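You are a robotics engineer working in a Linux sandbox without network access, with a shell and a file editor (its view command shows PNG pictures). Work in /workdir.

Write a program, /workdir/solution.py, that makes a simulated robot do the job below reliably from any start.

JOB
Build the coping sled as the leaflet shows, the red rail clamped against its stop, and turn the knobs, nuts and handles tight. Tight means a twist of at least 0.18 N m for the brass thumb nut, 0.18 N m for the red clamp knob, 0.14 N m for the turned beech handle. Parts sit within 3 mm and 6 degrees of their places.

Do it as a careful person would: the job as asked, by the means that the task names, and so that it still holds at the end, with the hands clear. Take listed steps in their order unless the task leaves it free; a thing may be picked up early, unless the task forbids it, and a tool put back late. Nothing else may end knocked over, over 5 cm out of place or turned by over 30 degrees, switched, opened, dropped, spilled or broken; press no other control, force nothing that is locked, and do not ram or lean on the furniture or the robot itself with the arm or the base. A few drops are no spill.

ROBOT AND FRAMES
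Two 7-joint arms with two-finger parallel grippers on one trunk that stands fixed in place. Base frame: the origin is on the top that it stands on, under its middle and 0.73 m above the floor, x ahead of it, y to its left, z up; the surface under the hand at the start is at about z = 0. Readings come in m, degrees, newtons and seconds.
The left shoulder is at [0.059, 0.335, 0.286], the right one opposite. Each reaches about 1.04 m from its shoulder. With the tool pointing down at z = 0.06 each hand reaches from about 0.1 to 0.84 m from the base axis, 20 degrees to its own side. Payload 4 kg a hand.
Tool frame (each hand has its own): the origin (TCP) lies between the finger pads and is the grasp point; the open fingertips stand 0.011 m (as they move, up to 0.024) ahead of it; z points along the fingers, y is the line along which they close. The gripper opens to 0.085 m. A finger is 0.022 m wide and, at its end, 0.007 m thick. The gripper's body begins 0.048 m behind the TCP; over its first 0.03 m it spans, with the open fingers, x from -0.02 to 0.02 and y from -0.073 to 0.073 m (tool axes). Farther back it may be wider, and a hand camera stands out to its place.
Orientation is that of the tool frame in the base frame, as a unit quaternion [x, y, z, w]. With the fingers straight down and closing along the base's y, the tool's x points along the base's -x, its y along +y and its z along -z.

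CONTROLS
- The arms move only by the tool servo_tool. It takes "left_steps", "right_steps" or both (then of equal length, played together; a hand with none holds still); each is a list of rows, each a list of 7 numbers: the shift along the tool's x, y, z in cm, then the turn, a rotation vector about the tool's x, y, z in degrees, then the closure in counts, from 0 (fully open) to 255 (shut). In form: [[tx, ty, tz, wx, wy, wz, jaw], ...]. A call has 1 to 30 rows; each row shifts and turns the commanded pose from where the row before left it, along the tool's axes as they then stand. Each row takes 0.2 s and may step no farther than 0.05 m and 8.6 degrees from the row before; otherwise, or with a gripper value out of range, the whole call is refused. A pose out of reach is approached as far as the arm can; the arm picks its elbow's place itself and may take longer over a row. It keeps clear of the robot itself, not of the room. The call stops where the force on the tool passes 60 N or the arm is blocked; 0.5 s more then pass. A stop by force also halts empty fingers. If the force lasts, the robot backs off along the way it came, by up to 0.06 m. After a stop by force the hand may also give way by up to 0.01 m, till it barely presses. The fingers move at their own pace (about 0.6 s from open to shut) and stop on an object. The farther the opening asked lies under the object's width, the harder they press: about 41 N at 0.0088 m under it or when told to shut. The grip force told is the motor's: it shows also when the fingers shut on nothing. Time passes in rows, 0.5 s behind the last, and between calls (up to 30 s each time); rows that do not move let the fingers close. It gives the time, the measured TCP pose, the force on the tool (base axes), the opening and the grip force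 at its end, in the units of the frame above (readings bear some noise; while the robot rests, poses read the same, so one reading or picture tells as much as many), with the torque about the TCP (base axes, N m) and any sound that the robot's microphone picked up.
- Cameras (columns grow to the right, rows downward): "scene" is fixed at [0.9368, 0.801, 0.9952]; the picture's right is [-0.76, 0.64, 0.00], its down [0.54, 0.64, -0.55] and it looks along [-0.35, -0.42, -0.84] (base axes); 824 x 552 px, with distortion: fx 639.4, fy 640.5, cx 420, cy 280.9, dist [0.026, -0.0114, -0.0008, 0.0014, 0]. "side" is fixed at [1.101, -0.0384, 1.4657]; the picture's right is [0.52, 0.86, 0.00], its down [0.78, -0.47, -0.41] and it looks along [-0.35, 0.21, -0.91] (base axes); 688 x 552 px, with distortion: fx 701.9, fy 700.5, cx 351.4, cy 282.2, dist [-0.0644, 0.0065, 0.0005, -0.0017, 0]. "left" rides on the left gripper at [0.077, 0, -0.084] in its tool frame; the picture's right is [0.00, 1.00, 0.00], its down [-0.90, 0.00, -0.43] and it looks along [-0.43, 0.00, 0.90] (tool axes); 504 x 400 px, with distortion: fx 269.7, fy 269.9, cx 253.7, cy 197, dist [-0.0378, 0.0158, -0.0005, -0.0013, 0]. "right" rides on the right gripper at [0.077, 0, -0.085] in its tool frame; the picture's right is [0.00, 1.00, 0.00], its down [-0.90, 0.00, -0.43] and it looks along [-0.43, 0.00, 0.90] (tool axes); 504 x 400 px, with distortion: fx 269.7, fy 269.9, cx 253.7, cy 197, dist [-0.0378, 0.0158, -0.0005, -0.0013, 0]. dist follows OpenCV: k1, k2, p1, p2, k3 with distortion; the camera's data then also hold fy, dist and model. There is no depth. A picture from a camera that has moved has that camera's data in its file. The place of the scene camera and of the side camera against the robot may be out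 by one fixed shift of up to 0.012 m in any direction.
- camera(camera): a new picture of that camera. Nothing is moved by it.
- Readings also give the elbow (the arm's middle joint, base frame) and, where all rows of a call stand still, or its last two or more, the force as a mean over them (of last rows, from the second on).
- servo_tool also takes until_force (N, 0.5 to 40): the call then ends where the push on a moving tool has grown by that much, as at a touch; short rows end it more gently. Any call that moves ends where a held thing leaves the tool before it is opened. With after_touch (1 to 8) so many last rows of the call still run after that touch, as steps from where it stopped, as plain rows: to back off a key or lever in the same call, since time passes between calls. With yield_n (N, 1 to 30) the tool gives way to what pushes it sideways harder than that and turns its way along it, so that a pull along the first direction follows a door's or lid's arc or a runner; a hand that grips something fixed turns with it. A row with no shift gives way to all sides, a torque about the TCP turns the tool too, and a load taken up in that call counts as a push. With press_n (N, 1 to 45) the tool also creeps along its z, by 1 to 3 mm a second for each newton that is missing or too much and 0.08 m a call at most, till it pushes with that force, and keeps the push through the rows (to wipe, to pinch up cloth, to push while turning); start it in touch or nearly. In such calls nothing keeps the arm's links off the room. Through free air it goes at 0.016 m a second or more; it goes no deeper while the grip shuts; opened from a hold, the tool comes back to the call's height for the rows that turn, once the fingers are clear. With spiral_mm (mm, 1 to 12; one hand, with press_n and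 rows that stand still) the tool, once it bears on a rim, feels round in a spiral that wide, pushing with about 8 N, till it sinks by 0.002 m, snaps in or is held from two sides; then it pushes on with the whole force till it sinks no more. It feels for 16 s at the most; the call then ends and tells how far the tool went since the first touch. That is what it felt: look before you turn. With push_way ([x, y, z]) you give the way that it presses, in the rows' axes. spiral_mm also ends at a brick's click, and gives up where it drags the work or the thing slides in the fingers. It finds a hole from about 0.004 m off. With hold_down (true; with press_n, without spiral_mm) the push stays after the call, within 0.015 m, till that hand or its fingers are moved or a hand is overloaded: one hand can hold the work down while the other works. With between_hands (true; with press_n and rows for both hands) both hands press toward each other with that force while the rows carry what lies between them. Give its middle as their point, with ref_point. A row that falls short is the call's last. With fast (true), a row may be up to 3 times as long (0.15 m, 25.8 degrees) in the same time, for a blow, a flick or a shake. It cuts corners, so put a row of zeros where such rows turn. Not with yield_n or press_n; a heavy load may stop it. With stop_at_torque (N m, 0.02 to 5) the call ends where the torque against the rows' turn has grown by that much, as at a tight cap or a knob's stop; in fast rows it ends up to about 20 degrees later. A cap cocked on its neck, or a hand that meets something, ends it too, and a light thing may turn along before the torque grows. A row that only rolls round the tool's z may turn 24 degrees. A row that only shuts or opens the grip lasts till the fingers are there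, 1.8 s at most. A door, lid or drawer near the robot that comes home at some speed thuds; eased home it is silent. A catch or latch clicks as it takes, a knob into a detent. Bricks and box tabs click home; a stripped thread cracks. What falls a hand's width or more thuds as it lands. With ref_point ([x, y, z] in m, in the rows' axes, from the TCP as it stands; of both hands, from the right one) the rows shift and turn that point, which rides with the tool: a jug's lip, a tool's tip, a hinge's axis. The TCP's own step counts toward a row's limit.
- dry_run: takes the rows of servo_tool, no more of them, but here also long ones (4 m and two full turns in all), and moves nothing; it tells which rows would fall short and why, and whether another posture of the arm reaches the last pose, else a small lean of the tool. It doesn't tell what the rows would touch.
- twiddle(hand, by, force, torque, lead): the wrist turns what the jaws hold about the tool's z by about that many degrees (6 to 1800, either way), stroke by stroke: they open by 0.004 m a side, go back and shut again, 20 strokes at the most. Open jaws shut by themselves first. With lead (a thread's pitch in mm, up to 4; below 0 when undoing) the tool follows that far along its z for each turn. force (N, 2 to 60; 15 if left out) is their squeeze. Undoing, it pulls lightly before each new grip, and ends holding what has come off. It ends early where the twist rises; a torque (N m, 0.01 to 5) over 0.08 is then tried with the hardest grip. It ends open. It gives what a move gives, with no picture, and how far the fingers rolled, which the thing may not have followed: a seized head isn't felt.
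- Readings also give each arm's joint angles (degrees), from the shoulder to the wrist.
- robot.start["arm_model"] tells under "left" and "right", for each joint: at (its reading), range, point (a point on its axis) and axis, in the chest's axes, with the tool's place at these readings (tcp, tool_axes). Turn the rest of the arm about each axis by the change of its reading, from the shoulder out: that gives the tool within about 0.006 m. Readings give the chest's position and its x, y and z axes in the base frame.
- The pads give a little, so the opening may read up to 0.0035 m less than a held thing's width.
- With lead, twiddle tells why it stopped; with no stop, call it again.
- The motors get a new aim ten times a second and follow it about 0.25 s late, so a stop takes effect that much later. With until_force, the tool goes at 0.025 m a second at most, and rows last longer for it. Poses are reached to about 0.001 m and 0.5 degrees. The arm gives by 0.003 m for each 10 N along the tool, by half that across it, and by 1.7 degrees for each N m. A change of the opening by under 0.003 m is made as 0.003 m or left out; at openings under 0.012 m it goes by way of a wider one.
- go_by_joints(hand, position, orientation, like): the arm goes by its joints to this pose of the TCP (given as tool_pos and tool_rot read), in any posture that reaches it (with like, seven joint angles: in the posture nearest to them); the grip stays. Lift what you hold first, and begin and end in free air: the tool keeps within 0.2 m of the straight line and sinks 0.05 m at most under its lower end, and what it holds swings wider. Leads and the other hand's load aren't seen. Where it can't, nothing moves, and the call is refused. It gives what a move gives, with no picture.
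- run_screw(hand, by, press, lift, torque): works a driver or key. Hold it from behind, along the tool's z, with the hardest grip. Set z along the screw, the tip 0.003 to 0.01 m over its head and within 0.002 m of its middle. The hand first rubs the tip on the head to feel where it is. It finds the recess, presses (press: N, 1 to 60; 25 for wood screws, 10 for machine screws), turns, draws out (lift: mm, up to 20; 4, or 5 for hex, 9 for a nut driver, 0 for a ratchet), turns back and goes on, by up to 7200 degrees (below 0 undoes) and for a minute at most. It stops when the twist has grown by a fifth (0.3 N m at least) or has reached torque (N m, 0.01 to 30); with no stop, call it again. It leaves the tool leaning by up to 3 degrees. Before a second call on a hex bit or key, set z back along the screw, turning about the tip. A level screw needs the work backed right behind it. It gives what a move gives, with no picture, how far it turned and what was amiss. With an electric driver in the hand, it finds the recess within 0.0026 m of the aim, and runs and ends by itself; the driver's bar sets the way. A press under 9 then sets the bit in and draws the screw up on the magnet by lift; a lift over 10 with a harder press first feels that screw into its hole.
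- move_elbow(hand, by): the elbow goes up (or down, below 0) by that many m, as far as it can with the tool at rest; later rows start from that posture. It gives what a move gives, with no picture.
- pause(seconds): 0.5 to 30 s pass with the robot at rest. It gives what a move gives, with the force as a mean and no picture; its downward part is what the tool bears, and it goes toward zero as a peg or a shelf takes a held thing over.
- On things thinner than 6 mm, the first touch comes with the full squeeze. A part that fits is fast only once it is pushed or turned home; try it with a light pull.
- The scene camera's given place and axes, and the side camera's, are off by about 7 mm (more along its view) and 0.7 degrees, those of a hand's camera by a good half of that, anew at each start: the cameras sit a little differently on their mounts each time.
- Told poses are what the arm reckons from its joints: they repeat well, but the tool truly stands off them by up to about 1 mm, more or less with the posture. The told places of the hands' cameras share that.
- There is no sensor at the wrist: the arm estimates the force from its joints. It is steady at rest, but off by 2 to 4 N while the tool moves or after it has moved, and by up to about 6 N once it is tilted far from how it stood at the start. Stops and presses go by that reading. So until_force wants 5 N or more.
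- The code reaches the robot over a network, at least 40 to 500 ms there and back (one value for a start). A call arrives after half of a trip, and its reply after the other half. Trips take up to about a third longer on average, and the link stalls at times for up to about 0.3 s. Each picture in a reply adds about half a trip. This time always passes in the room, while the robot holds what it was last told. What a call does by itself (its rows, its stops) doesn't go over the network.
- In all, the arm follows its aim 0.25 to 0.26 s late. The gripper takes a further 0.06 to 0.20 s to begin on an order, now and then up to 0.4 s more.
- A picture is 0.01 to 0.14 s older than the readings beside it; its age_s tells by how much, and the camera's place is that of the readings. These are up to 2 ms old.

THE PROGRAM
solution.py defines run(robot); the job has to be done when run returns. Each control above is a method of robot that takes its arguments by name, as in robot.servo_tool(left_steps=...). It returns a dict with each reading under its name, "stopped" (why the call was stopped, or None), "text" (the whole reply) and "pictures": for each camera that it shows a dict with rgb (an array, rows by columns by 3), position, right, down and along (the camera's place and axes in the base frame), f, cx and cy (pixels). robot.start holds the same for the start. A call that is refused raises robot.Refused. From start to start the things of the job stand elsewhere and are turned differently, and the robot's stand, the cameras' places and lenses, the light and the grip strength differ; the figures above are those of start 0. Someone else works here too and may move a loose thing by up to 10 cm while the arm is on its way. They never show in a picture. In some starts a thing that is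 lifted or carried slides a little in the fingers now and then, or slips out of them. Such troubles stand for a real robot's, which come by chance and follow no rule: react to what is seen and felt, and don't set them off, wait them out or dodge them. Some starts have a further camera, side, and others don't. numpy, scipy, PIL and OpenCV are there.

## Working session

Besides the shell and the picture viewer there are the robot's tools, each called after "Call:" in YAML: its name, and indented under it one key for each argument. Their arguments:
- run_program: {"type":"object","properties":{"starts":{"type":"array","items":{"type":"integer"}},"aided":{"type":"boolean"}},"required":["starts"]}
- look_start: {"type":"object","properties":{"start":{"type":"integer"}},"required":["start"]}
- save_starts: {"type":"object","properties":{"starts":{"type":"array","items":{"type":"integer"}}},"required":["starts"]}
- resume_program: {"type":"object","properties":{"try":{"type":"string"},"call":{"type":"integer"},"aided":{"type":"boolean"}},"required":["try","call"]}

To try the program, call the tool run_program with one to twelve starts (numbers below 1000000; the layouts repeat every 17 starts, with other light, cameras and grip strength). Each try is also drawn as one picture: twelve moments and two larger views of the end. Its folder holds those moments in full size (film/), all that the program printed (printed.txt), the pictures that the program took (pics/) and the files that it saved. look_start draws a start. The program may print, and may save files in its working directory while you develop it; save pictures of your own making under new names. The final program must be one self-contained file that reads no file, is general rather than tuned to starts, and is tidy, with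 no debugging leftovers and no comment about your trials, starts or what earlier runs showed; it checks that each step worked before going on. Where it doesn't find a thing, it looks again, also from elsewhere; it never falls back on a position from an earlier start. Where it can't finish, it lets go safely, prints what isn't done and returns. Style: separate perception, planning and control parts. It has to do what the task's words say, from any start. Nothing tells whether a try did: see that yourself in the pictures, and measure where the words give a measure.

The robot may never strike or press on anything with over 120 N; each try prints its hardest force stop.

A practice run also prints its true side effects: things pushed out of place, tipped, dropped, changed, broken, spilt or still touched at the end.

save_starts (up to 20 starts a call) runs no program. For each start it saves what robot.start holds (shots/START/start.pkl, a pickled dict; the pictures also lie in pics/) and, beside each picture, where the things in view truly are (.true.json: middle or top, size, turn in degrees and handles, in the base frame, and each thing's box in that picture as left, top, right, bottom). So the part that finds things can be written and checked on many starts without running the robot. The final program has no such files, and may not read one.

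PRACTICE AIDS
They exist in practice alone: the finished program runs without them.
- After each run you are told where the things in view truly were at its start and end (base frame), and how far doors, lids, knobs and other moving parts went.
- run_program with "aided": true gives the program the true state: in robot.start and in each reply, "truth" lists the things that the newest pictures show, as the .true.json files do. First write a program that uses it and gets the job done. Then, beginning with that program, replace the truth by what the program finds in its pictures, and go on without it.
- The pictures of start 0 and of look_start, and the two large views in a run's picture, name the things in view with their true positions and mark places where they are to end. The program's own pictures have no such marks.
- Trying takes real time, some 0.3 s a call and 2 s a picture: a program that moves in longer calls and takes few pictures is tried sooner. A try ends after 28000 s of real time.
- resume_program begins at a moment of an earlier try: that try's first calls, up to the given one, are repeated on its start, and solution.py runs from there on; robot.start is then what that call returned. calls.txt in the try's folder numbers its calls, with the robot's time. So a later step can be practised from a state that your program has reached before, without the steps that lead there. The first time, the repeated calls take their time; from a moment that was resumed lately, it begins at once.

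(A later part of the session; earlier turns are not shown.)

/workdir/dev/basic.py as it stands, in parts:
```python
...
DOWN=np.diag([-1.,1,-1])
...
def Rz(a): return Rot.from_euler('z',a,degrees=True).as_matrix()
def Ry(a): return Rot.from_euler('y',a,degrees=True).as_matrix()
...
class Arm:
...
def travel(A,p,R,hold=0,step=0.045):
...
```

```bash
cd /workdir
cat > dev/viz.py <<'E'
import numpy as np, cv2, pickle, json, glob
from scipy.spatial.transform import Rotation as Rot
class V:
    def __init__(s,p):
        s.rgb=p['rgb']; s.c=np.array(p['position'],float)
        R=np.array([p['right'],p['down'],p['along']],float).T
        u,_,vt=np.linalg.svd(R); s.R=u@vt; s.p=p
    def proj(s,P):
        q=(np.asarray(P)-s.c)@s.R; x=q[...,0]/q[...,2]; y=q[...,1]/q[...,2]
        k1,k2,p1,p2,k3=s.p['dist']; r2=x*x+y*y; k=1+k1*r2+k2*r2*r2
        return np.stack([(x*k+2*p1*x*y+p2*(r2+2*x*x))*s.p['f']+s.p['cx'],(y*k+p1*(r2+2*y*y)+2*p2*x*y)*s.p['fy']+s.p['cy']],-1)
    def ortho(s,o,ex,ey,w,h,res):
        a,b=np.meshgrid((np.arange(w)-(w-1)/2)*res,(np.arange(h)-(h-1)/2)*res)
        P=np.array(o)+a[...,None]*np.array(ex)+b[...,None]*np.array(ey)
        uv=s.proj(P).astype(np.float32)
        return cv2.remap(s.rgb,uv[...,0],uv[...,1],cv2.INTER_CUBIC)
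def load(f):
    p=json.load(open(f[:-4]+'.json')); p['rgb']=cv2.imread(f)[...,::-1].copy(); return p
def truth(s):
    seen={}
    for f in glob.glob(f'/workdir/shots/{s}/pics/*.true.json'):
        for t in json.load(open(f))['things']: seen[(t['name'],tuple(t['centre']))]=t
    return list(seen.values())
def survey(s): return pickle.load(open(f'/workdir/data/survey{s}.pkl','rb'))
def save(f,rgb): cv2.imwrite(f,np.ascontiguousarray(rgb[...,::-1]))
def grid(im,res,step=0.01):
    h,w=im.shape[:2]; ov=im.copy()
    for k in range(-30,31):
        x=int(round((w-1)/2+k*step/res)); y=int(round((h-1)/2+k*step/res))
        c=(255,255,0) if k%5==0 else (255,255,255)
        cv2.line(ov,(x,0),(x,h),c,1); cv2.line(ov,(0,y),(w,y),c,1)
    return cv2.addWeighted(ov,0.25,im,0.75,0)
E
python3 - <<'E'
import sys; sys.path.insert(0,'/workdir/dev')
from viz import *
rows=[]
for s in (0,6,12):
    S=survey(s); rows.append(np.hstack([S[i][1]['rgb'] for i in (4,10,12,15)]))
save('/tmp/a.png',cv2.resize(np.vstack(rows),None,fx=0.9,fy=0.9,interpolation=cv2.INTER_AREA))
E
```

```text
(no output)
```

View /tmp/a.png

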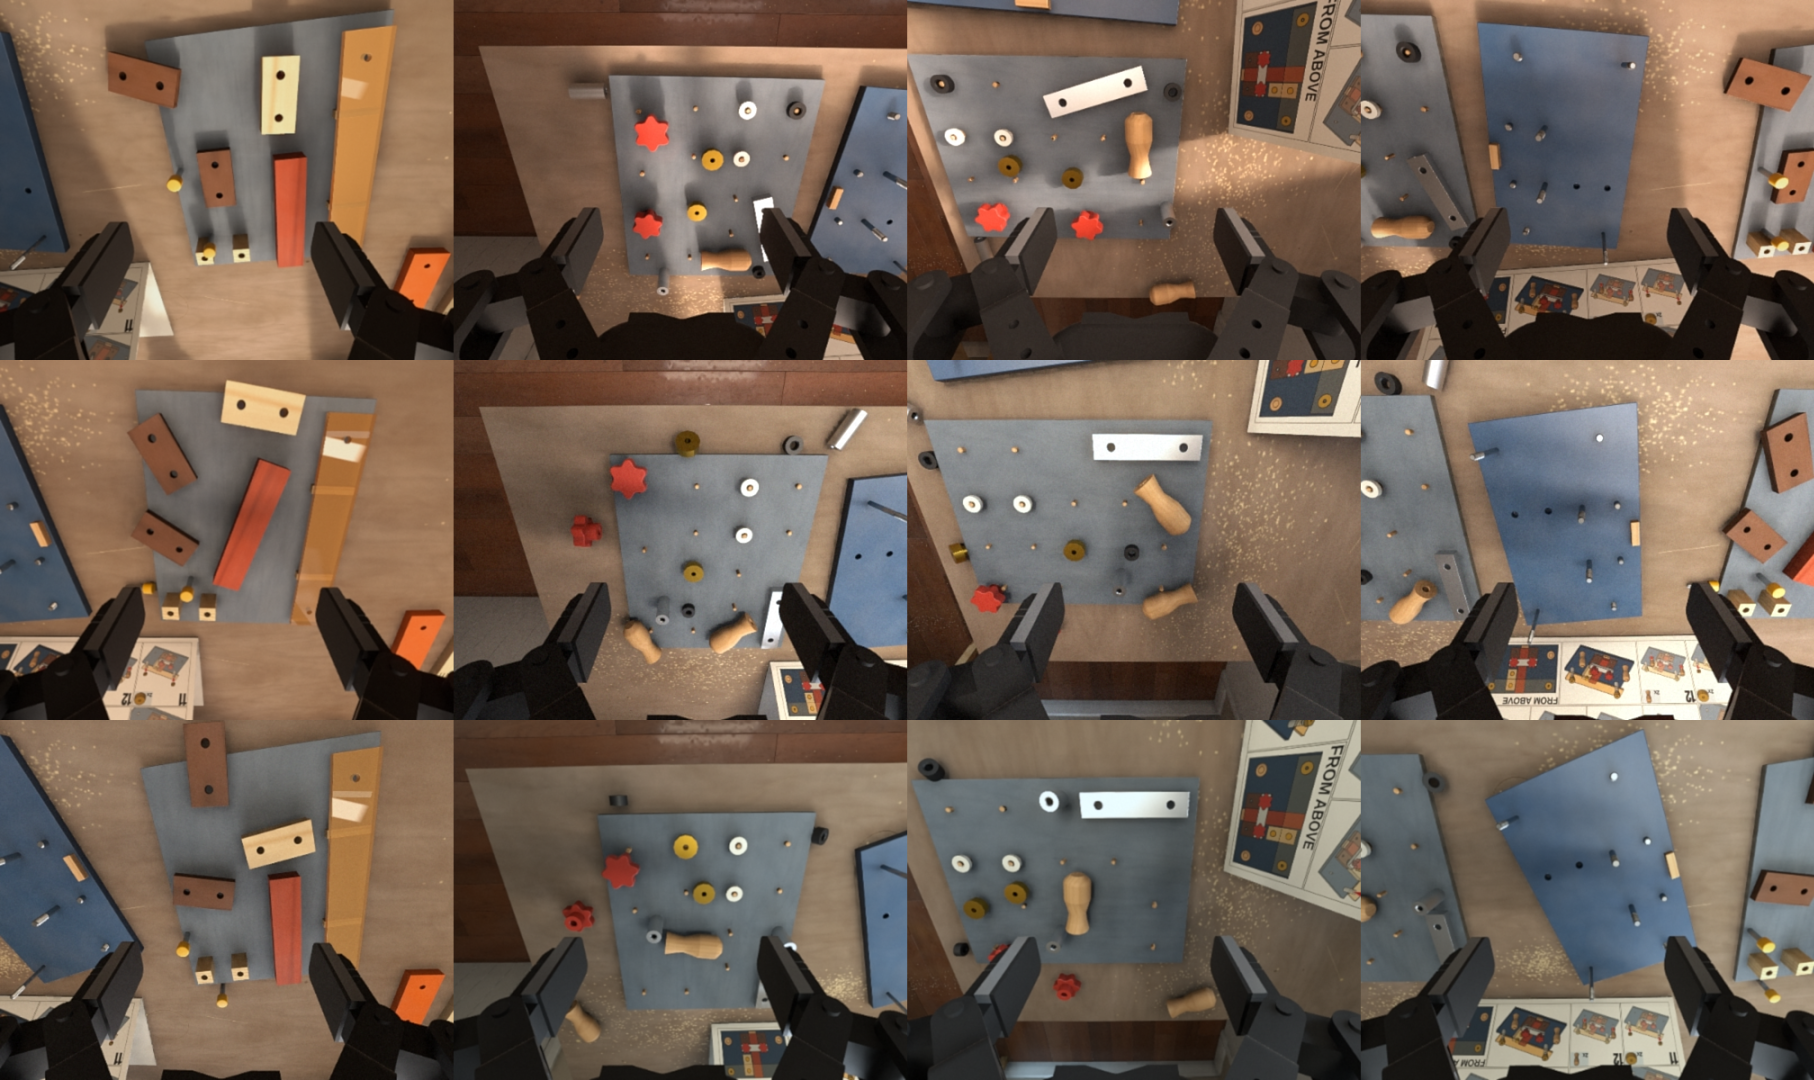

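```bash
cd /workdir; python3 - <<'E'
import sys; sys.path.insert(0,'/workdir/dev')
from viz import *
# mean rectified image of the base and of the mats over many starts
def frame(t):
    a=np.radians(t['yaw']); return np.array(t['centre']),np.array([np.cos(a),np.sin(a),0]),np.array([-np.sin(a),np.cos(a),0])
res=0.0004
acc=[]
for s in range(17):
    t=[t for t in truth(s) if t['name']=='sled base'][0]; c,ex,ey=frame(t); c[2]=0.012
    for i in (14,15,16):
        acc.append(V(survey(s)[i][1]).ortho(c,ex,-ey,800,520,res))
A=np.median(acc,0).astype(np.uint8)
acc=[]
for s in range(17):
    w=sorted([t for t in truth(s) if t['name']=='nylon washer'],key=lambda t:t['centre'][0])
    c=np.array(w[0]['centre']); ex=np.array(w[1]['centre'])-c; ex/=np.linalg.norm(ex); ey=np.cross([0,0,1],ex); c[2]=0.009
    c=c-0.06*ex+0.03*ey
    for i in range(8,14):
        acc.append(V(survey(s)[i][1]).ortho(c,ex,-ey,800,700,0.0005))
B=np.median(acc,0).astype(np.uint8)
acc=[]
for s in range(17):
    t=[t for t in truth(s) if t['name']=='amber visor'][0]; c,ex,ey=frame(t); c[2]=0.009; ex=-ex; ey=-ey; c=c+0.09*ey
    for i in range(2,8):
        acc.append(V(survey(s)[i][1]).ortho(c,ex,-ey,800,700,0.0005))
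C=np.median(acc,0).astype(np.uint8)
A=grid(np.clip(A*1.6,0,255).astype(np.uint8),res)
save('/tmp/a.png',np.vstack([np.hstack([grid(B,.0005),grid(C,.0005)]),np.hstack([A,np.zeros_like(A)])]))
E
```

```text
(no output)
```

View /tmp/a.png

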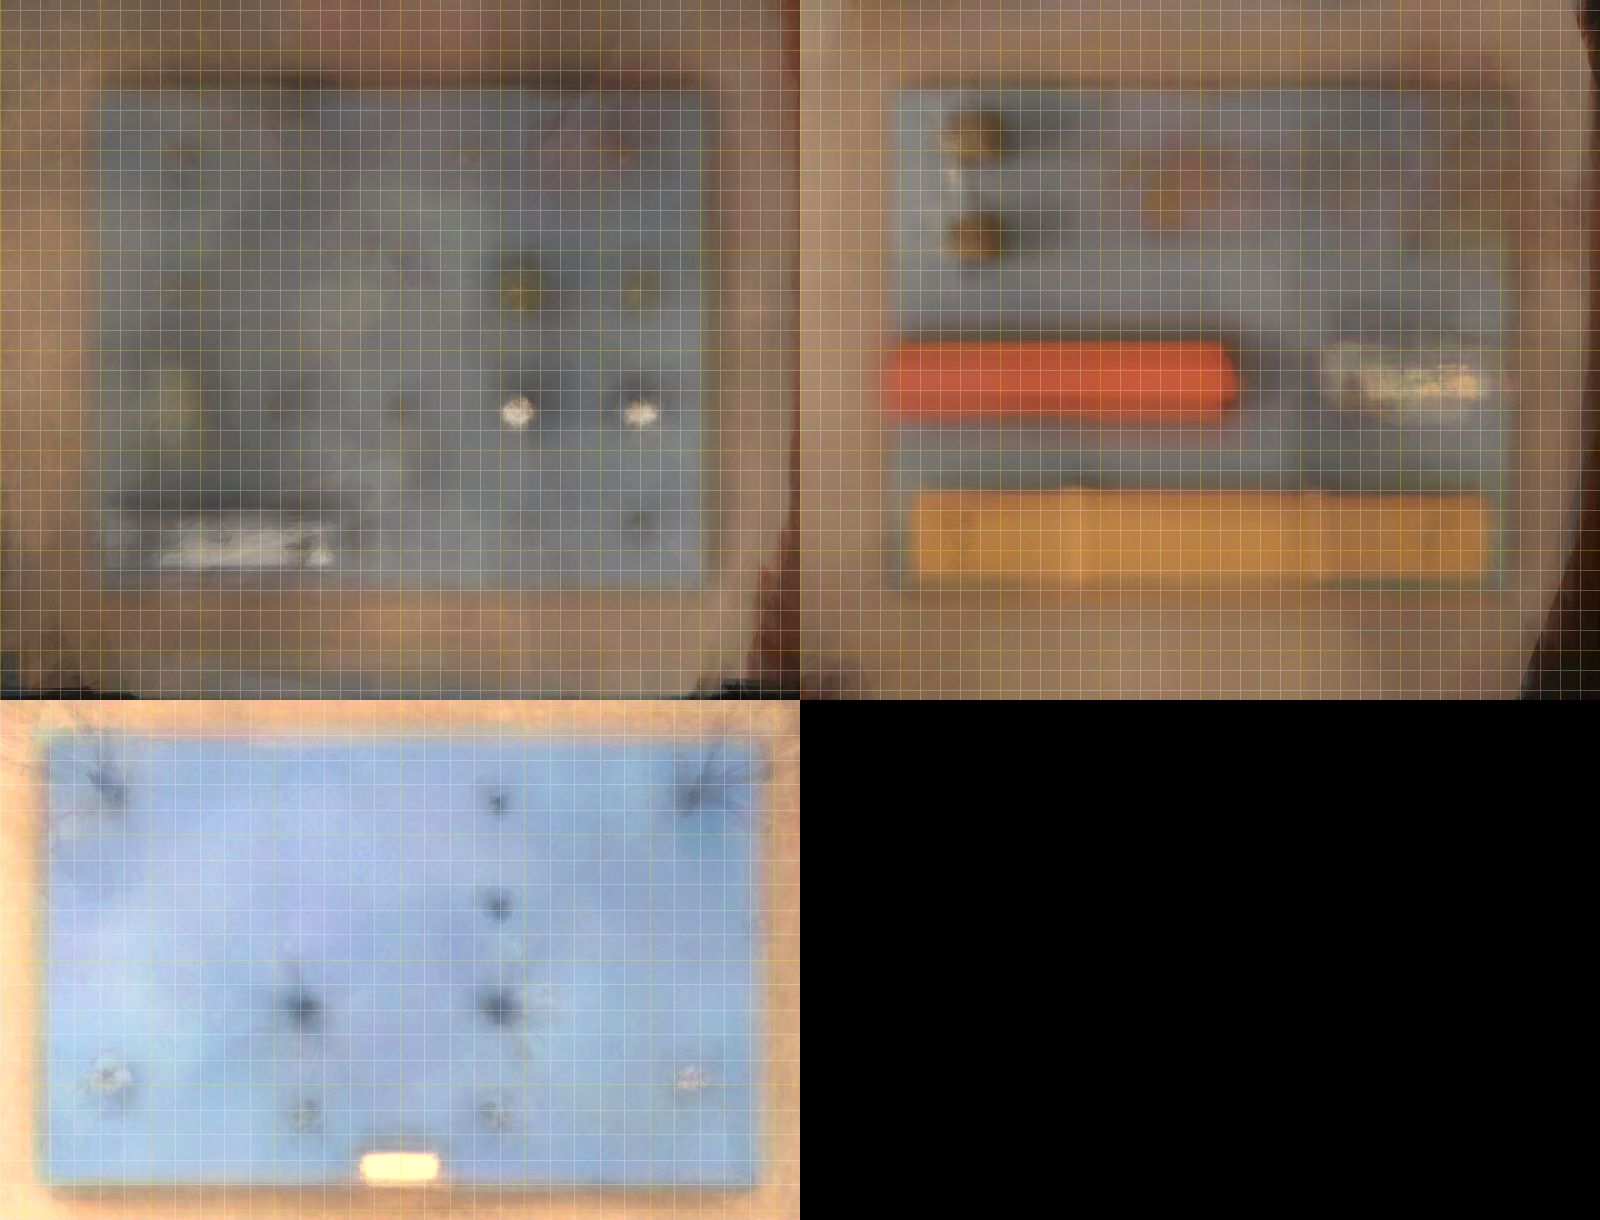

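```bash
cd /workdir; cat > solution.py <<'E'
import sys; sys.path.insert(0,'/workdir/dev')
from basic import *
def run(robot):
    L=Arm(robot,'left'); R=Arm(robot,'right'); out=[]
    def pic(A):
        rep=A.pic(); out.append((A.h,rep['pictures'][A.h],{k:v for k,v in A.rep.items() if k.startswith(A.h)}))
    def look(A,t,yaw,z,tilt=0,ahead=0.0):
        Rl=Rz(yaw)@Ry(tilt)@DOWN
        p=np.array([t[0],t[1],z])+Rz(yaw)@np.array([ahead,0,0])
        travel(A,[A.p[0],A.p[1],max(A.p[2],0.12)],A.R); travel(A,[p[0],p[1],max(z,0.12)],Rl); travel(A,p,Rl); pic(A)
    travel(R,[0.45,-0.3,0.25],Rz(-90)@DOWN)
    travel(L,[0.55,0.55,0.25],Rz(-90)@DOWN)
    look(L,(0.59,0.645),180,0.06,0,0.04)   # lying knob
    look(L,(0.59,0.645),-90,0.07,0,0.0)
    look(L,(0.715,0.52),180,0.06,0,0.03)
    look(L,(0.715,0.52),90,0.06,0,0.0)
    look(L,(0.715,0.52),-90,0.075,0,0.0)
    look(L,(0.73,0.35),180,0.06,0,0.04)
    look(L,(0.45,0.45),180,0.075,0,0.04)
    look(L,(0.67,0.45),180,0.06,0,-0.02)
    travel(L,[0.55,0.3,0.15],Rz(180)@DOWN)
    for yaw,t in ((180,(0.62,0.22)),(90,(0.55,0.2)),(-90,(0.55,0.24)),(180,(0.5,0.22)),(135,(0.6,0.2)),(-135,(0.55,0.2))):
        look(L,t,yaw,0.125)
    travel(L,[0.55,0.6,0.2],Rz(180)@DOWN)
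    for j in (0,60,120,180,220,255):
        L.jaw=j; L.rows([[0]*6+[j]]*3); pic(L); print(j,L.rep['left_width'])
    look(R,(0.461,0.031),180,0.085,0,0.04)
    look(R,(0.461,0.031),-90,0.085,0,0.0)
    look(R,(0.55,-0.03),180,0.08,0,0.03)
    look(R,(0.69,-0.1),180,0.08,0,0.04)
    look(R,(0.45,-0.21),180,0.08,0,0.04)
    pickle.dump(out,open('close.pkl','wb'))
E
```

```text
(no output)
```

Call:
run_program:
  starts: [6]

```text
start 6: the program ran to its end; ended at 121 s after 92 calls; force stops 0; side effects: none; picture: runs/006_start6/film.png
truly, at the start (base frame, m): sled base middle [0.543, 0.22, 0.037], turned 6.0 degrees; amber visor middle [0.549, -0.218, 0.023], turned 179.0 degrees; red trial rail middle [0.56, -0.121, 0.02], turned -108.0 degrees; pine backer block middle [0.692, -0.13, 0.02], turned 171.0 degrees; clamp bar middle [0.465, 0.387, 0.015], turned 180.0 degrees; walnut fence block middle [0.645, -0.027, 0.015], turned -62.0 degrees; yellow locking peg middle [0.461, 0.031, 0.007], turned 7.0 degrees; black collar middle [0.715, 0.402, 0.005], turned 59.0 degrees; visor pillar middle [0.497, 0.554, 0.029], turned 104.0 degrees; nylon washer middle [0.67, 0.45, 0.02], turned 90.0 degrees; walnut fence block middle [0.544, -0.018, 0.015], turned 144.0 degrees; yellow locking peg middle [0.481, -0.046, 0.031], turned -46.0 degrees; black collar middle [0.482, 0.518, 0.014], turned 13.0 degrees; visor pillar middle [0.731, 0.346, 0.008], turned 62.0 degrees; nylon washer middle [0.61, 0.45, 0.02], turned 90.0 degrees; brass thumb nut middle [0.715, 0.521, 0.011], turned 38.0 degrees
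truly, at the end (base frame, m): sled base middle [0.543, 0.22, 0.037], turned 6.0 degrees; amber visor middle [0.549, -0.218, 0.023], turned 179.0 degrees; red trial rail middle [0.56, -0.121, 0.02], turned -108.0 degrees; pine backer block middle [0.692, -0.13, 0.02], turned 171.0 degrees; clamp bar middle [0.465, 0.387, 0.015], turned 180.0 degrees; walnut fence block middle [0.645, -0.027, 0.015], turned -62.0 degrees; yellow locking peg middle [0.461, 0.031, 0.007], turned 7.0 degrees; black collar middle [0.715, 0.402, 0.005], turned 59.0 degrees; visor pillar middle [0.497, 0.554, 0.029], turned 104.0 degrees; nylon washer middle [0.67, 0.45, 0.02], turned 90.0 degrees; walnut fence block middle [0.544, -0.018, 0.015], turned 144.0 degrees; yellow locking peg middle [0.481, -0.046, 0.031], turned -46.0 degrees; black collar middle [0.482, 0.518, 0.014], turned 13.0 degrees; visor pillar middle [0.731, 0.346, 0.008], turned 62.0 degrees; nylon washer middle [0.61, 0.45, 0.02], turned 90.0 degrees; brass thumb nut middle [0.715, 0.521, 0.011], turned 38.0 degrees
0 0.0851
60 0.0652
120 0.0452
180 0.0252
220 0.0112
255 0.0
```

```bash
cd /workdir; cp runs/006_start6/close.pkl data/close6.pkl; python3 - <<'E'
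import sys; sys.path.insert(0,'/workdir/dev')
from viz import *
S=pickle.load(open('/workdir/data/close6.pkl','rb'))
ims=[cv2.resize(S[i][1]['rgb'][:270,70:430],None,fx=1.5,fy=1.5,interpolation=cv2.INTER_CUBIC) for i in (0,1,2,3,4,5,6,7,20)]
save('/tmp/a.png',np.clip(np.vstack([np.hstack(ims[k:k+3]) for k in (0,3,6)])*1.3,0,255).astype(np.uint8))
E
```

```text
(no output)
```

View /tmp/a.png

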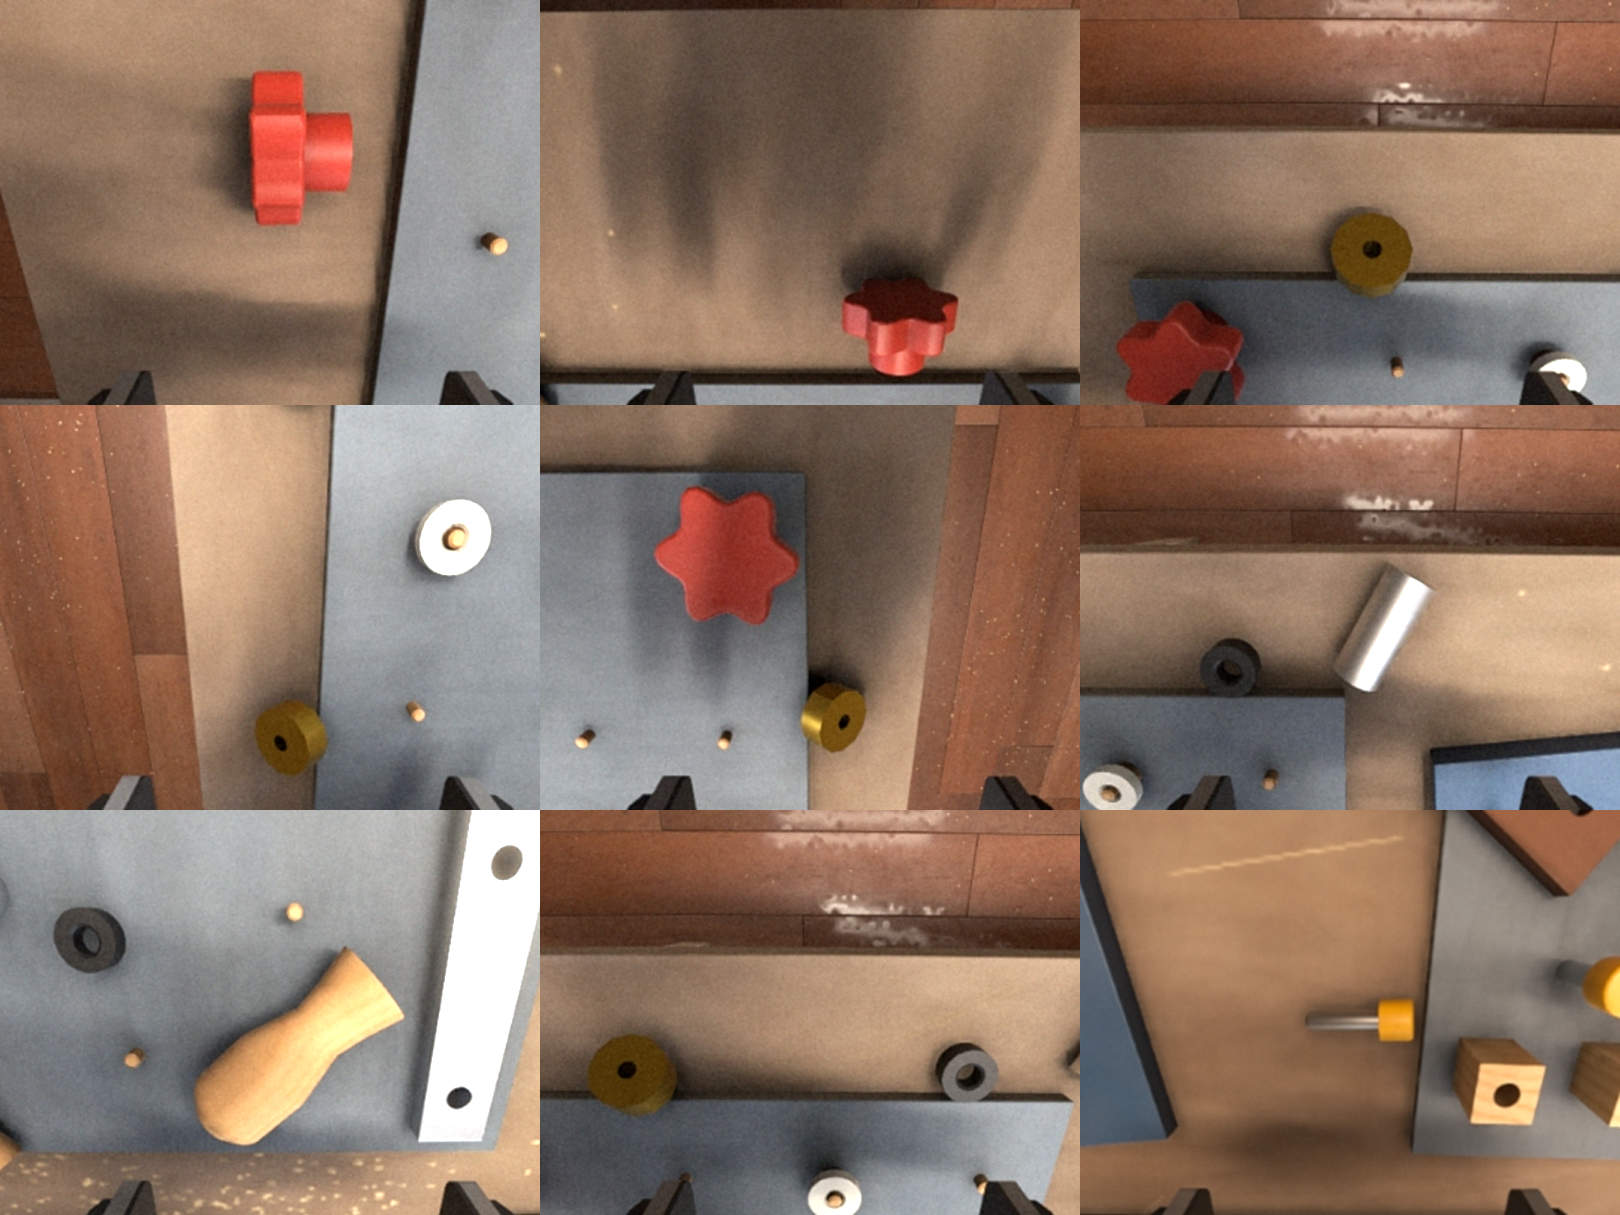

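```bash
cd /workdir; cat > src/00_head.py <<'E'
"""Builds the coping sled of the leaflet with two arms and their hand cameras.

The file has five parts: geometry (shapes of the kit and of the hand), perception (where things are),
planning (how to take and set them), control (how the arms move and feel) and the job itself.
Lengths are in metres unless a name or a comment says otherwise; shapes are drawn in millimetres.
"""
import itertools
from dataclasses import dataclass, field, replace

import cv2
import numpy as np
from scipy import ndimage
from scipy.spatial import ConvexHull
from scipy.spatial.transform import Rotation

E
cat > src/10_geometry.py <<'E'

# ======================================================================================================================
# Geometry
# ======================================================================================================================

MM = 0.001
EAST, NORTH, UP = np.eye(3)


def unit(v):
    v = np.asarray(v, float)
    return v / (np.linalg.norm(v, axis=-1, keepdims=True) + 1e-12)


def turn(axis, degrees):
    """Rotation matrix about an axis."""
    return Rotation.from_rotvec(unit(axis) * np.radians(degrees)).as_matrix()


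def angle_between(a, b):
    return np.degrees(np.arctan2(np.linalg.norm(np.cross(a, b)), np.dot(a, b)))


def swing(a, b):
    """The shortest rotation that takes direction a to direction b."""
    axis = np.cross(a, b)
    if np.linalg.norm(axis) < 1e-9:
        axis = np.cross(a, EAST if abs(a[0]) < 0.9 else NORTH)
    return turn(axis, angle_between(a, b))


def wrap(degrees):
    return (degrees + 180) % 360 - 180


def heading(v):
    return np.degrees(np.arctan2(v[1], v[0]))


class Pose:
    """A rigid transform: rotation R, then shift t."""

    def __init__(self, R=np.eye(3), t=(0, 0, 0)):
        self.R, self.t = np.array(R, float), np.array(t, float)

    def __matmul__(self, other):
        return Pose(self.R @ other.R, self.R @ other.t + self.t)

    def __call__(self, points):
        return np.asarray(points) @ self.R.T + self.t

    def local(self, points):
        return (np.asarray(points) - self.t) @ self.R

    def inverse(self):
        return Pose(self.R.T, -self.R.T @ self.t)

    def shifted(self, by):
        return Pose(self.R, self.t + by)

    def nudged(self, step):
        """Turned about its own origin by step[:3] (radians) and shifted by step[3:], both in the outer frame."""
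        return Pose(Rotation.from_rotvec(step[:3]).as_matrix() @ self.R, self.t + step[3:])

    def step_from(self, other):
        """The nudge that takes the other pose to this one."""
        return np.r_[Rotation.from_matrix(self.R @ other.R.T).as_rotvec(), self.t - other.t]

    @property
    def axis(self):
        return self.R[:, 2]

    @property
    def tilt(self):
        return angle_between(self.axis, UP)


class Solid:
    """A convex piece of a shape."""

    def __init__(self, corners):
        hull = ConvexHull(corners)
        self.corners = corners[hull.vertices]
        self.planes = np.unique(hull.equations.round(6), axis=0)
        self.centre = (self.corners.min(0) + self.corners.max(0)) / 2
        self.radius = np.linalg.norm(self.corners - self.centre, axis=1).max()

    def distance(self, points):
        """How far the points lie outside (below 0: inside); never more than the true distance."""
        return (points @ self.planes[:, :3].T + self.planes[:, 3]).max(-1)

    def hides(self, points, eye, shrink):
        """Which points the solid, made smaller by shrink, hides from the eye."""
        start = points @ self.planes[:, :3].T + self.planes[:, 3] + shrink
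        rate = (eye - points) @ self.planes[:, :3].T
        cross = -start / np.where(np.abs(rate) < 1e-9, 1e-9, rate)
        enter = np.where(rate < 0, cross, 0).max(1)
        leave = np.where(rate >= 0, cross, 1).min(1)
        return enter < leave


class Shape:
    """A rigid body as convex solids, with the creases and round flanks that make its outline in a picture."""

    def __init__(self, spacing=3.0):
        self.spacing = spacing
        self.solids = []
        self.creases = np.zeros((0, 15))  # point, tangent, both faces' normals, both faces' widths, 1 at a hole
        self.flanks = np.zeros((0, 6))  # x, y, z of a section's middle, its radius, the normal's radial and axial part

    def add_creases(self, points, tangents, normals_a, normals_b, width_a, width_b, hole=0):
        columns = [np.broadcast_to(c, (len(points), 3)) for c in
                   (points * MM, tangents, normals_a, normals_b, (width_a * MM, width_b * MM, hole))]
        self.creases = np.vstack([self.creases, np.hstack(columns)])

    def add_solid(self, corners):
        self.solids.append(Solid(np.array(corners, float) * MM))
        return self

    def box(self, size, at=(0, 0, 0)):
        size, at = np.array(size, float), np.array(at, float)
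        axes = np.eye(3)
        for along, a, b in ((0, 1, 2), (1, 2, 0), (2, 0, 1)):
            count = int(np.clip(size[along] / self.spacing, 2, 24))
            line = np.outer((np.arange(count) + 1) / (count + 1) - 0.5, axes[along] * size[along])
            for side_a, side_b in itertools.product((-1, 1), repeat=2):
                edge = at + (side_a * size[a] * axes[a] + side_b * size[b] * axes[b]) / 2 + line
                self.add_creases(edge, axes[along], side_a * axes[a], side_b * axes[b], size[b], size[a])
        return self.add_solid(at + np.array(list(itertools.product((-0.5, 0.5), repeat=3))) * size)

    def ring(self, radius):
        angles = np.linspace(0, 2 * np.pi, int(np.clip(2 * np.pi * radius / self.spacing, 8, 24)), endpoint=False)
        outward = np.c_[np.cos(angles), np.sin(angles), 0 * angles]
        return outward, np.cross(UP, outward)

    def lathe(self, profile, at=(0, 0), rims=(-1, 1)):
        """A convex round body from its (z, radius) profile, with sharp rims at its foot (-1) and its top (1)."""
        profile, middle = np.array(profile, float), np.r_[at, 0.0]
        for (z0, r0), (z1, r1) in zip(profile, profile[1:]):
            count = int(np.clip(np.hypot(z1 - z0, r1 - r0) / self.spacing, 1, 8))
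            share = (np.arange(count) + 0.5) / count
            rows = np.c_[np.tile(at, (count, 1)), z0 + share * (z1 - z0), r0 + share * (r1 - r0)] * MM
            self.flanks = np.vstack([self.flanks, np.c_[rows, np.tile(unit([z1 - z0, r0 - r1]), (count, 1))]])
        for side in rims:
            (z, radius), (z_in, radius_in) = profile[:2] if side < 0 else profile[:-3:-1]
            outward, tangent = self.ring(radius)
            wall = unit(outward * abs(z - z_in) + UP * side * (radius_in - radius))
            self.add_creases(middle + outward * radius + UP * z, tangent, UP * side, wall, 2 * radius, abs(z - z_in))
        angles = np.linspace(0, 2 * np.pi, 12, endpoint=False)
        return self.add_solid([middle + (r * np.cos(a), r * np.sin(a), z) for z, r in profile for a in angles])

    def cylinder(self, radius, z0, z1, at=(0, 0), rims=(-1, 1)):
        return self.lathe([(z0, radius), (z1, radius)], at, rims)

    def hole(self, radius, z, side, at=(0, 0)):
        outward, tangent = self.ring(radius)
        self.add_creases(np.r_[at, z] + outward * radius, tangent, UP * side, UP * side, 2 * radius, 2 * radius, 1)
        return self

    def bore(self, radius, height, at=(0, 0)):
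        return self.hole(radius, height / 2, 1, at).hole(radius, -height / 2, -1, at)

    def star(self, mean, ripple, z0, z1):
        """A six-lobed grip with a lobe along x."""
        angles = np.linspace(0, 2 * np.pi, 48, endpoint=False)
        outline = (mean + ripple * np.cos(6 * angles))[:, None] * np.c_[np.cos(angles), np.sin(angles), 0 * angles]
        tangent = unit(np.roll(outline, -1, 0) - np.roll(outline, 1, 0))
        for side, z in ((-1, z0), (1, z1)):
            self.add_creases(outline + UP * z, tangent, UP * side, np.cross(tangent, UP), 2 * mean, z1 - z0)
        tip = ripple * 1.2
        for lobe in range(6):
            spin = turn(UP, 60 * lobe)
            at = spin[:2, 0] * (mean + ripple - tip)
            sections = np.c_[np.tile(at, (3, 1)), np.linspace(z0, z1, 5)[1:-1], np.full(3, tip)] * MM
            self.flanks = np.vstack([self.flanks, np.c_[sections, np.tile((1, 0), (3, 1))]])
            if lobe < 3:
                half = np.array([outline[k] for k in (-4, -1, 0, 1, 4)]) @ spin.T
                self.add_solid([side * corner + UP * z for corner in half for side in (-1, 1) for z in (z0, z1)])
        return self

    @property
    def corners(self):
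        return np.vstack([solid.corners for solid in self.solids])

    @property
    def radius(self):
        return np.linalg.norm(self.corners, axis=1).max()

    def distance(self, points):
        return np.min([solid.distance(points) for solid in self.solids], axis=0)

    def outline(self, eyes):
        """For each eye (in the shape's frame): points, tangents and weights of the edges that face it."""
        eyes = eyes[:, None, :]
        points, tangents, normal_a, normal_b = (self.creases[:, k:k + 3] for k in (0, 3, 6, 9))
        sight = eyes - points
        span = np.linalg.norm(sight, axis=-1)
        facing_a, facing_b = ((sight * normal).sum(-1) / span for normal in (normal_a, normal_b))
        weight = (np.maximum(facing_a, facing_b) > 0.02) * 1.0
        for facing, width in ((facing_a, self.creases[:, 12]), (facing_b, self.creases[:, 13])):
            weight *= np.where((facing > 0) & (facing * width < 0.009 * span), 0.3, 1)  # a face seen as a mere sliver
        all_points, all_tangents = [np.broadcast_to(points, sight.shape)], [np.broadcast_to(tangents, sight.shape)]
        weights = [weight]
        middle, (radius, radial, axial) = self.flanks[:, :3], self.flanks[:, 3:].T
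        offset = eyes - middle
        cosine = (radius - axial * offset[..., 2] / radial) / (np.hypot(offset[..., 0], offset[..., 1]) + 1e-9)
        for side in (-1, 1):
            angle = np.arctan2(offset[..., 1], offset[..., 0]) + side * np.arccos(cosine.clip(-1, 1))
            outward = np.stack([np.cos(angle), np.sin(angle), 0 * angle], -1)
            all_points.append(middle + outward * radius[:, None])
            all_tangents.append(UP * radial[:, None] - outward * axial[:, None])
            weights.append((np.abs(cosine) < 0.9) * (np.abs(unit(offset)[..., 2]) < 0.97) * 1.0)
        return np.hstack(all_points), np.hstack(all_tangents), np.hstack(weights)


@dataclass(eq=False)
class Thing:
    """A shape at a place in the room."""
    name: str
    shape: Shape
    pose: Pose
    score: float = 0.0

    def at(self, pose):
        return replace(self, pose=pose)

    def distance(self, points):
        return self.shape.distance(self.pose.local(points))

    @property
    def corners(self):
        return self.pose(self.shape.corners)

E
cat > dev/pshapes.py <<'E'
# parametrised shapes for measuring dimensions
from lib import *
D=dict(
 base=dict(L=290,W=180,H=12,tx=118,ty=66,th=74,tr=3,cx=39,cy=-19,ch=56,cr=4,dy=-61,dh=22,dr=4,hx=117,hy=-47,hh=26,hr=4,px=39,p1=21,p2=63,pr=4.5,sy=-83,sw=30,sd=10,sh=20),
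 fence=dict(L=76,W=40,H=12,x=0,y1=-21,y2=21,r=4.5),
 backer=dict(L=76,W=36,H=22,x=0,y1=-21,y2=21,r=4.5),
 rail=dict(L=166,W=36,H=22),
 bar=dict(L=115,W=26,H=12,x=39,r=4.7),
 visor=dict(L=280,W=48,H=8,x=118,y=0,r=3.7),
 collar=dict(R=10,H=10,r=4.7),
 pillar=dict(R=9,H=40,r=3.7),
 washer=dict(R=10,H=5,r=3.7),
 nut=dict(R=13.3,H=16,T=10,hub=7,r=3),
 peg=dict(R=8,H=43,T=14,r=3.5),
 knob=dict(m=19,a=3,T=13,H=26,hub=10,r=4),
 handle=dict(H=70,r0=13,z1=22,r1=9.5,z2=43,r2=15,z3=60,r3=14.5,z4=67,r4=11,r5=6,r=4),
 lmat=dict(L=310,W=250,H=9),
 rmat=dict(L=310,W=250,H=9,hx=-118,hy1=100,hy2=50,hs=24,hh=35,hr=4.7),
)
def make(n,d):
    g=type('g',(),d); S=Shape
    if n=='base':
        s=S().box((g.L,g.W,g.H),(0,0,g.H/2)).box((g.sw,g.sd,g.sh-12),(0,g.sy,(g.sh+12)/2))
        for k in (-1,1):
            for r,h,at in ((g.tr,g.th,(k*g.tx,g.ty)),(g.cr,g.ch,(k*g.cx,g.cy)),(g.dr,g.dh,(k*g.cx,g.dy)),(g.hr,g.hh,(k*g.hx,g.hy))): s.cylinder(r,12,h,at,rims=(1,))
        return s.hole(g.pr,g.H,1,(g.px,g.p1)).hole(g.pr,g.H,1,(g.px,g.p2))
    if n in('fence','backer'): return S().box((g.W,g.L,g.H)).bore(g.r,g.H,(g.x,g.y1)).bore(g.r,g.H,(g.x,g.y2))
    if n=='rail': return S().box((g.W,g.L,g.H))
    if n=='bar': return S().box((g.L,g.W,g.H)).bore(g.r,g.H,(g.x,0)).bore(g.r,g.H,(-g.x,0))
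    if n=='visor': return S().box((g.L,g.W,g.H)).bore(g.r,g.H,(g.x,g.y)).bore(g.r,g.H,(-g.x,g.y))
    if n in('collar','pillar','washer'): return S().cylinder(g.R,-g.H/2,g.H/2).bore(g.r,g.H)
    if n=='nut': return S().cylinder(g.R,g.H/2-g.T,g.H/2).cylinder(g.hub,-g.H/2,g.H/2-g.T,rims=(-1,)).bore(g.r,g.H)
    if n=='peg': return S().cylinder(g.R,g.H/2-g.T,g.H/2).cylinder(g.r,-g.H/2,g.H/2-g.T,rims=(-1,))
    if n=='knob': return S().star(g.m,g.a,g.H/2-g.T,g.H/2).cylinder(g.hub,-g.H/2,g.H/2-g.T,rims=(-1,)).hole(g.r,-g.H/2,-1)
    if n=='handle':
        o=-g.H/2
        return S().lathe([(o,g.r0),(o+g.z1,g.r1)],rims=(-1,)).lathe([(o+g.z1,g.r1),(o+g.z2,g.r2),(o+g.z3,g.r3),(o+g.z4,g.r4),(-o,g.r5)],rims=(1,)).hole(g.r,o,-1)
    if n=='lmat': return S().box((g.L,g.W,g.H),(0,0,g.H/2))
    if n=='rmat':
        s=S().box((g.L,g.W,g.H),(0,0,g.H/2))
        for y in (g.hy1,g.hy2): s.box((g.hs,g.hs,g.hh-9),(g.hx,y,(g.hh+9)/2)).hole(g.hr,g.hh,1,(g.hx,y))
        return s
E
cat > dev/lib.py <<'E'
import glob as _g
for _f in sorted(_g.glob('/workdir/src/*.py')):
    exec(compile(open(_f).read(),_f,'exec'))
E
cat > src/20_camera.py <<'E'

# ======================================================================================================================
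# Perception
# ======================================================================================================================

class View:
    """One picture of a hand camera, with the pose of its tool and what hides part of it."""

    def __init__(self, picture, mount, width):
        self.rgb = np.asarray(picture["rgb"])
        self.smooth = cv2.GaussianBlur(self.rgb.astype(np.float32), (0, 0), 0.6)
        left, _, right = np.linalg.svd(np.array([picture[k] for k in ("right", "down", "along")], float).T)
        self.told = Pose(left @ right, picture["position"])
        self.focal = np.array([picture["f"], picture.get("fy", picture["f"])])
        self.middle = np.array([picture["cx"], picture["cy"]])
        self.distortion = np.array(picture.get("dist", np.zeros(5)), float)
        self.mount, self.width = mount, width
        self.slack = Pose()  # how far the arm stood off its told pose for this picture

    @property
    def pose(self):
        return self.told @ self.slack @ self.mount.error

    def pixels(self, local):
        """Pixel positions of points given in the camera's frame."""
        depth = np.maximum(local[..., 2], 1e-3)
        x, y = (local[..., 0] / depth).clip(-2, 2), (local[..., 1] / depth).clip(-2, 2)
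        k1, k2, p1, p2, k3 = self.distortion[:5]
        r2 = x * x + y * y
        gain = 1 + r2 * (k1 + r2 * (k2 + r2 * k3))
        bent = np.stack([x * gain + 2 * p1 * x * y + p2 * (r2 + 2 * x * x),
                         y * gain + 2 * p2 * x * y + p1 * (r2 + 2 * y * y)], -1)
        return bent * self.focal + self.middle

    def project(self, points):
        return self.pixels(self.pose.local(points))

    def inside(self, pixels, margin):
        rows, columns = self.rgb.shape[:2]
        return ((pixels >= margin) & (pixels <= np.array([columns, rows]) - 1 - margin)).all(-1)

    def sample(self, image, pixels):
        pixels = pixels.astype(np.float32)
        return cv2.remap(image, pixels[..., 0], pixels[..., 1], cv2.INTER_LINEAR, borderMode=cv2.BORDER_REPLICATE)

    def nearest_edges(self, pixels, normals, reach):
        """Along each normal: the offset (px) to the clearest edge nearby and how clear it is (0 to 1)."""
        steps = np.arange(-reach - 1.0, reach + 1.1, 0.5)
        line = pixels[:, None] + steps[:, None] * normals[:, None]
        aside = normals[:, None, ::-1] * (1, -1)
        before, here, after = (self.sample(self.smooth, line + k * aside) for k in (-1, 0, 1))
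        profile = (before + here + after) / 3
        slope = np.linalg.norm(profile[:, 2:] - profile[:, :-2], axis=-1)
        along = np.linalg.norm(after - before, axis=-1)[:, 2:-2] / 2
        peak, floor = slope[:, 1:-1], 4 + 0.04 * profile[:, 2:-2].mean(-1)
        clearness = peak ** 2 / (peak ** 2 + floor ** 2 + 2 * along ** 2)
        is_peak = (peak >= slope[:, :-2]) & (peak > slope[:, 2:])
        merit = is_peak * clearness * peak ** 0.3 * np.exp(-(steps[2:-2] / reach) ** 2)
        rows, best = np.arange(len(pixels)), merit.argmax(1)
        low, top, high = (slope[rows, best + k] for k in range(3))
        offset = steps[best + 2] + (0.25 * (low - high) / np.minimum(low - 2 * top + high, -1e-6)).clip(-0.5, 0.5)
        return offset, clearness[rows, best] * is_peak[rows, best]


@dataclass
class Edges:
    """The outline points of a thing that one view should show, and where it does show edges."""
    points: np.ndarray  # in the base frame
    gradients: np.ndarray  # pixels across the edge for each metre that a point moves
    offsets: np.ndarray  # pixels from the point to the edge that was seen
    clearness: np.ndarray
    expected: np.ndarray
    index: np.ndarray

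    def weights(self, scale):
        return self.expected * self.clearness / (1 + (self.offsets / scale) ** 2) ** 2

    def rows(self, about):
        """How the offsets answer to a turn about a point and to a shift."""
        return np.hstack([np.cross(self.points - about, self.gradients), self.gradients])


def hidden(points, eye, things, shrink=0.0006):
    """Which points lie behind one of the things."""
    result = np.zeros(len(points), bool)
    if len(points):
        middle = points.mean(0)
        spread = np.linalg.norm(points - middle, axis=1).max()
        for thing in things:
            own_eye, own_middle = thing.pose.local(eye), thing.pose.local(middle)
            ray = own_eye - own_middle
            for solid in thing.shape.solids:
                nearest = own_middle + ray * min(max((solid.centre - own_middle) @ ray / (ray @ ray), 0), 1)
                if np.linalg.norm(solid.centre - nearest) < solid.radius + spread:
                    result |= solid.hides(thing.pose.local(points), own_eye, shrink)
    return result


def find_edges(thing, view, others, reach):
    camera = view.pose
    points, tangents, expected = (a[0] for a in thing.shape.outline(thing.pose.local(camera.t)[None]))
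    points, tangents = thing.pose(points), tangents @ thing.pose.R.T
    pixels = view.project(points)
    index = np.flatnonzero((expected > 0) & view.inside(pixels, 3))
    index = index[~view.blind[pixels[index, 1].round().astype(int), pixels[index, 0].round().astype(int)]]
    index = index[~hidden(points[index], camera.t, [thing])]
    index = index[~hidden(points[index], camera.t, others, -0.0008)]
    points, tangents, pixels = points[index], tangents[index], pixels[index]
    if not len(index):
        return Edges(points, points, *np.zeros((3, 0)), index)
    jacobian = (view.project(points[:, None] + 1e-4 * np.eye(3)) - pixels[:, None]) / 1e-4
    normals = unit(np.einsum("nk,nkp->np", tangents, jacobian))[:, ::-1] * (1, -1)
    offsets, clearness = view.nearest_edges(pixels, normals, reach)
    return Edges(points, np.einsum("nkp,np->nk", jacobian, normals), offsets, clearness, expected[index], index)

E
python3 - <<'E'
import sys; sys.path.insert(0,'/workdir/dev')
from viz import *
S=pickle.load(open('/workdir/data/close6.pkl','rb'))
ims=[S[i][1]['rgb'][160:] for i in range(14,20)]
save('/tmp/a.png',(255*(np.vstack([np.hstack(ims[k:k+3]) for k in (0,3)])/255.)**0.55).astype(np.uint8))
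for h,p,r in S[:2]+S[-2:]:
    v=V(p); R=Rot.from_quat(r[h+'_tool_rot']).as_matrix()
    print(h,np.round(R.T@(v.c-r[h+'_tool_pos']),4),np.round(Rot.from_matrix(R.T@v.R).as_rotvec(degrees=True),2),np.round(R.T@v.R[:,2],4))
for s in (0,1,2,3):
  for h in('left','right'):
    a=[(Rot.from_quat(r[h+'_tool_rot']).as_matrix(),V(p),r[h+'_tool_pos']) for hh,p,r in survey(s) if hh==h]
    print(s,h,np.round(np.mean([R.T@(v.c-t) for R,v,t in a],0),4),np.round(np.std([R.T@(v.c-t) for R,v,t in a],0),4),np.round(np.mean([R.T@v.R[:,2] for R,v,t in a],0),4),np.round(np.mean([R.T@v.R[:,0] for R,v,t in a],0),4))
E
```

```text
left [ 0.0768  0.0006 -0.084 ] [-19.97 -20.12  88.39] [-0.4314 -0.0018  0.9021]
left [ 0.0763  0.0003 -0.0844] [-19.91 -19.89  88.45] [-0.4285 -0.      0.9035]
right [ 0.0764 -0.     -0.0848] [-19.98 -20.    88.33] [-0.4304  0.      0.9026]
right [ 0.0769  0.0005 -0.0847] [-19.95 -20.13  88.41] [-0.4313 -0.002   0.9022]
0 left [ 0.0767 -0.0002 -0.0835] [0.0004 0.0004 0.0002] [-0.4302  0.      0.9027] [9.e-04 1.e+00 4.e-04]
0 right [ 0.0767 -0.0004 -0.0846] [0.0002 0.0004 0.0003] [-0.4305  0.001   0.9026] [ 5.e-04  1.e+00 -9.e-04]
1 left [ 0.0766  0.0001 -0.0845] [0.0005 0.0006 0.0003] [-4.304e-01 -4.000e-04  9.026e-01] [-0.001  1.    -0.   ]
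1 right [ 0.0769 -0.     -0.0848] [0.0002 0.0008 0.0004] [-4.304e-01  7.000e-04  9.027e-01] [ 2.e-04  1.e+00 -7.e-04]
2 left [ 0.0769  0.0001 -0.0845] [0.0004 0.0005 0.0002] [-4.307e-01 -5.000e-04  9.025e-01] [-0.0012  1.      0.    ]
2 right [ 0.0768  0.     -0.0848] [0.0003 0.0005 0.0002] [-4.308e-01 -5.000e-04  9.025e-01] [-1.1e-03  1.0e+00  1.0e-04]
3 left [ 0.0768  0.0001 -0.0846] [0.0004 0.0004 0.0003] [-4.302e-01  1.000e-04  9.027e-01] [-8.e-04  1.e+00 -5.e-04]
3 right [ 0.0767 -0.0001 -0.0845] [0.0004 0.0006 0.0004] [-4.311e-01  4.000e-04  9.023e-01] [ 1.e-04  1.e+00 -4.e-04]
```

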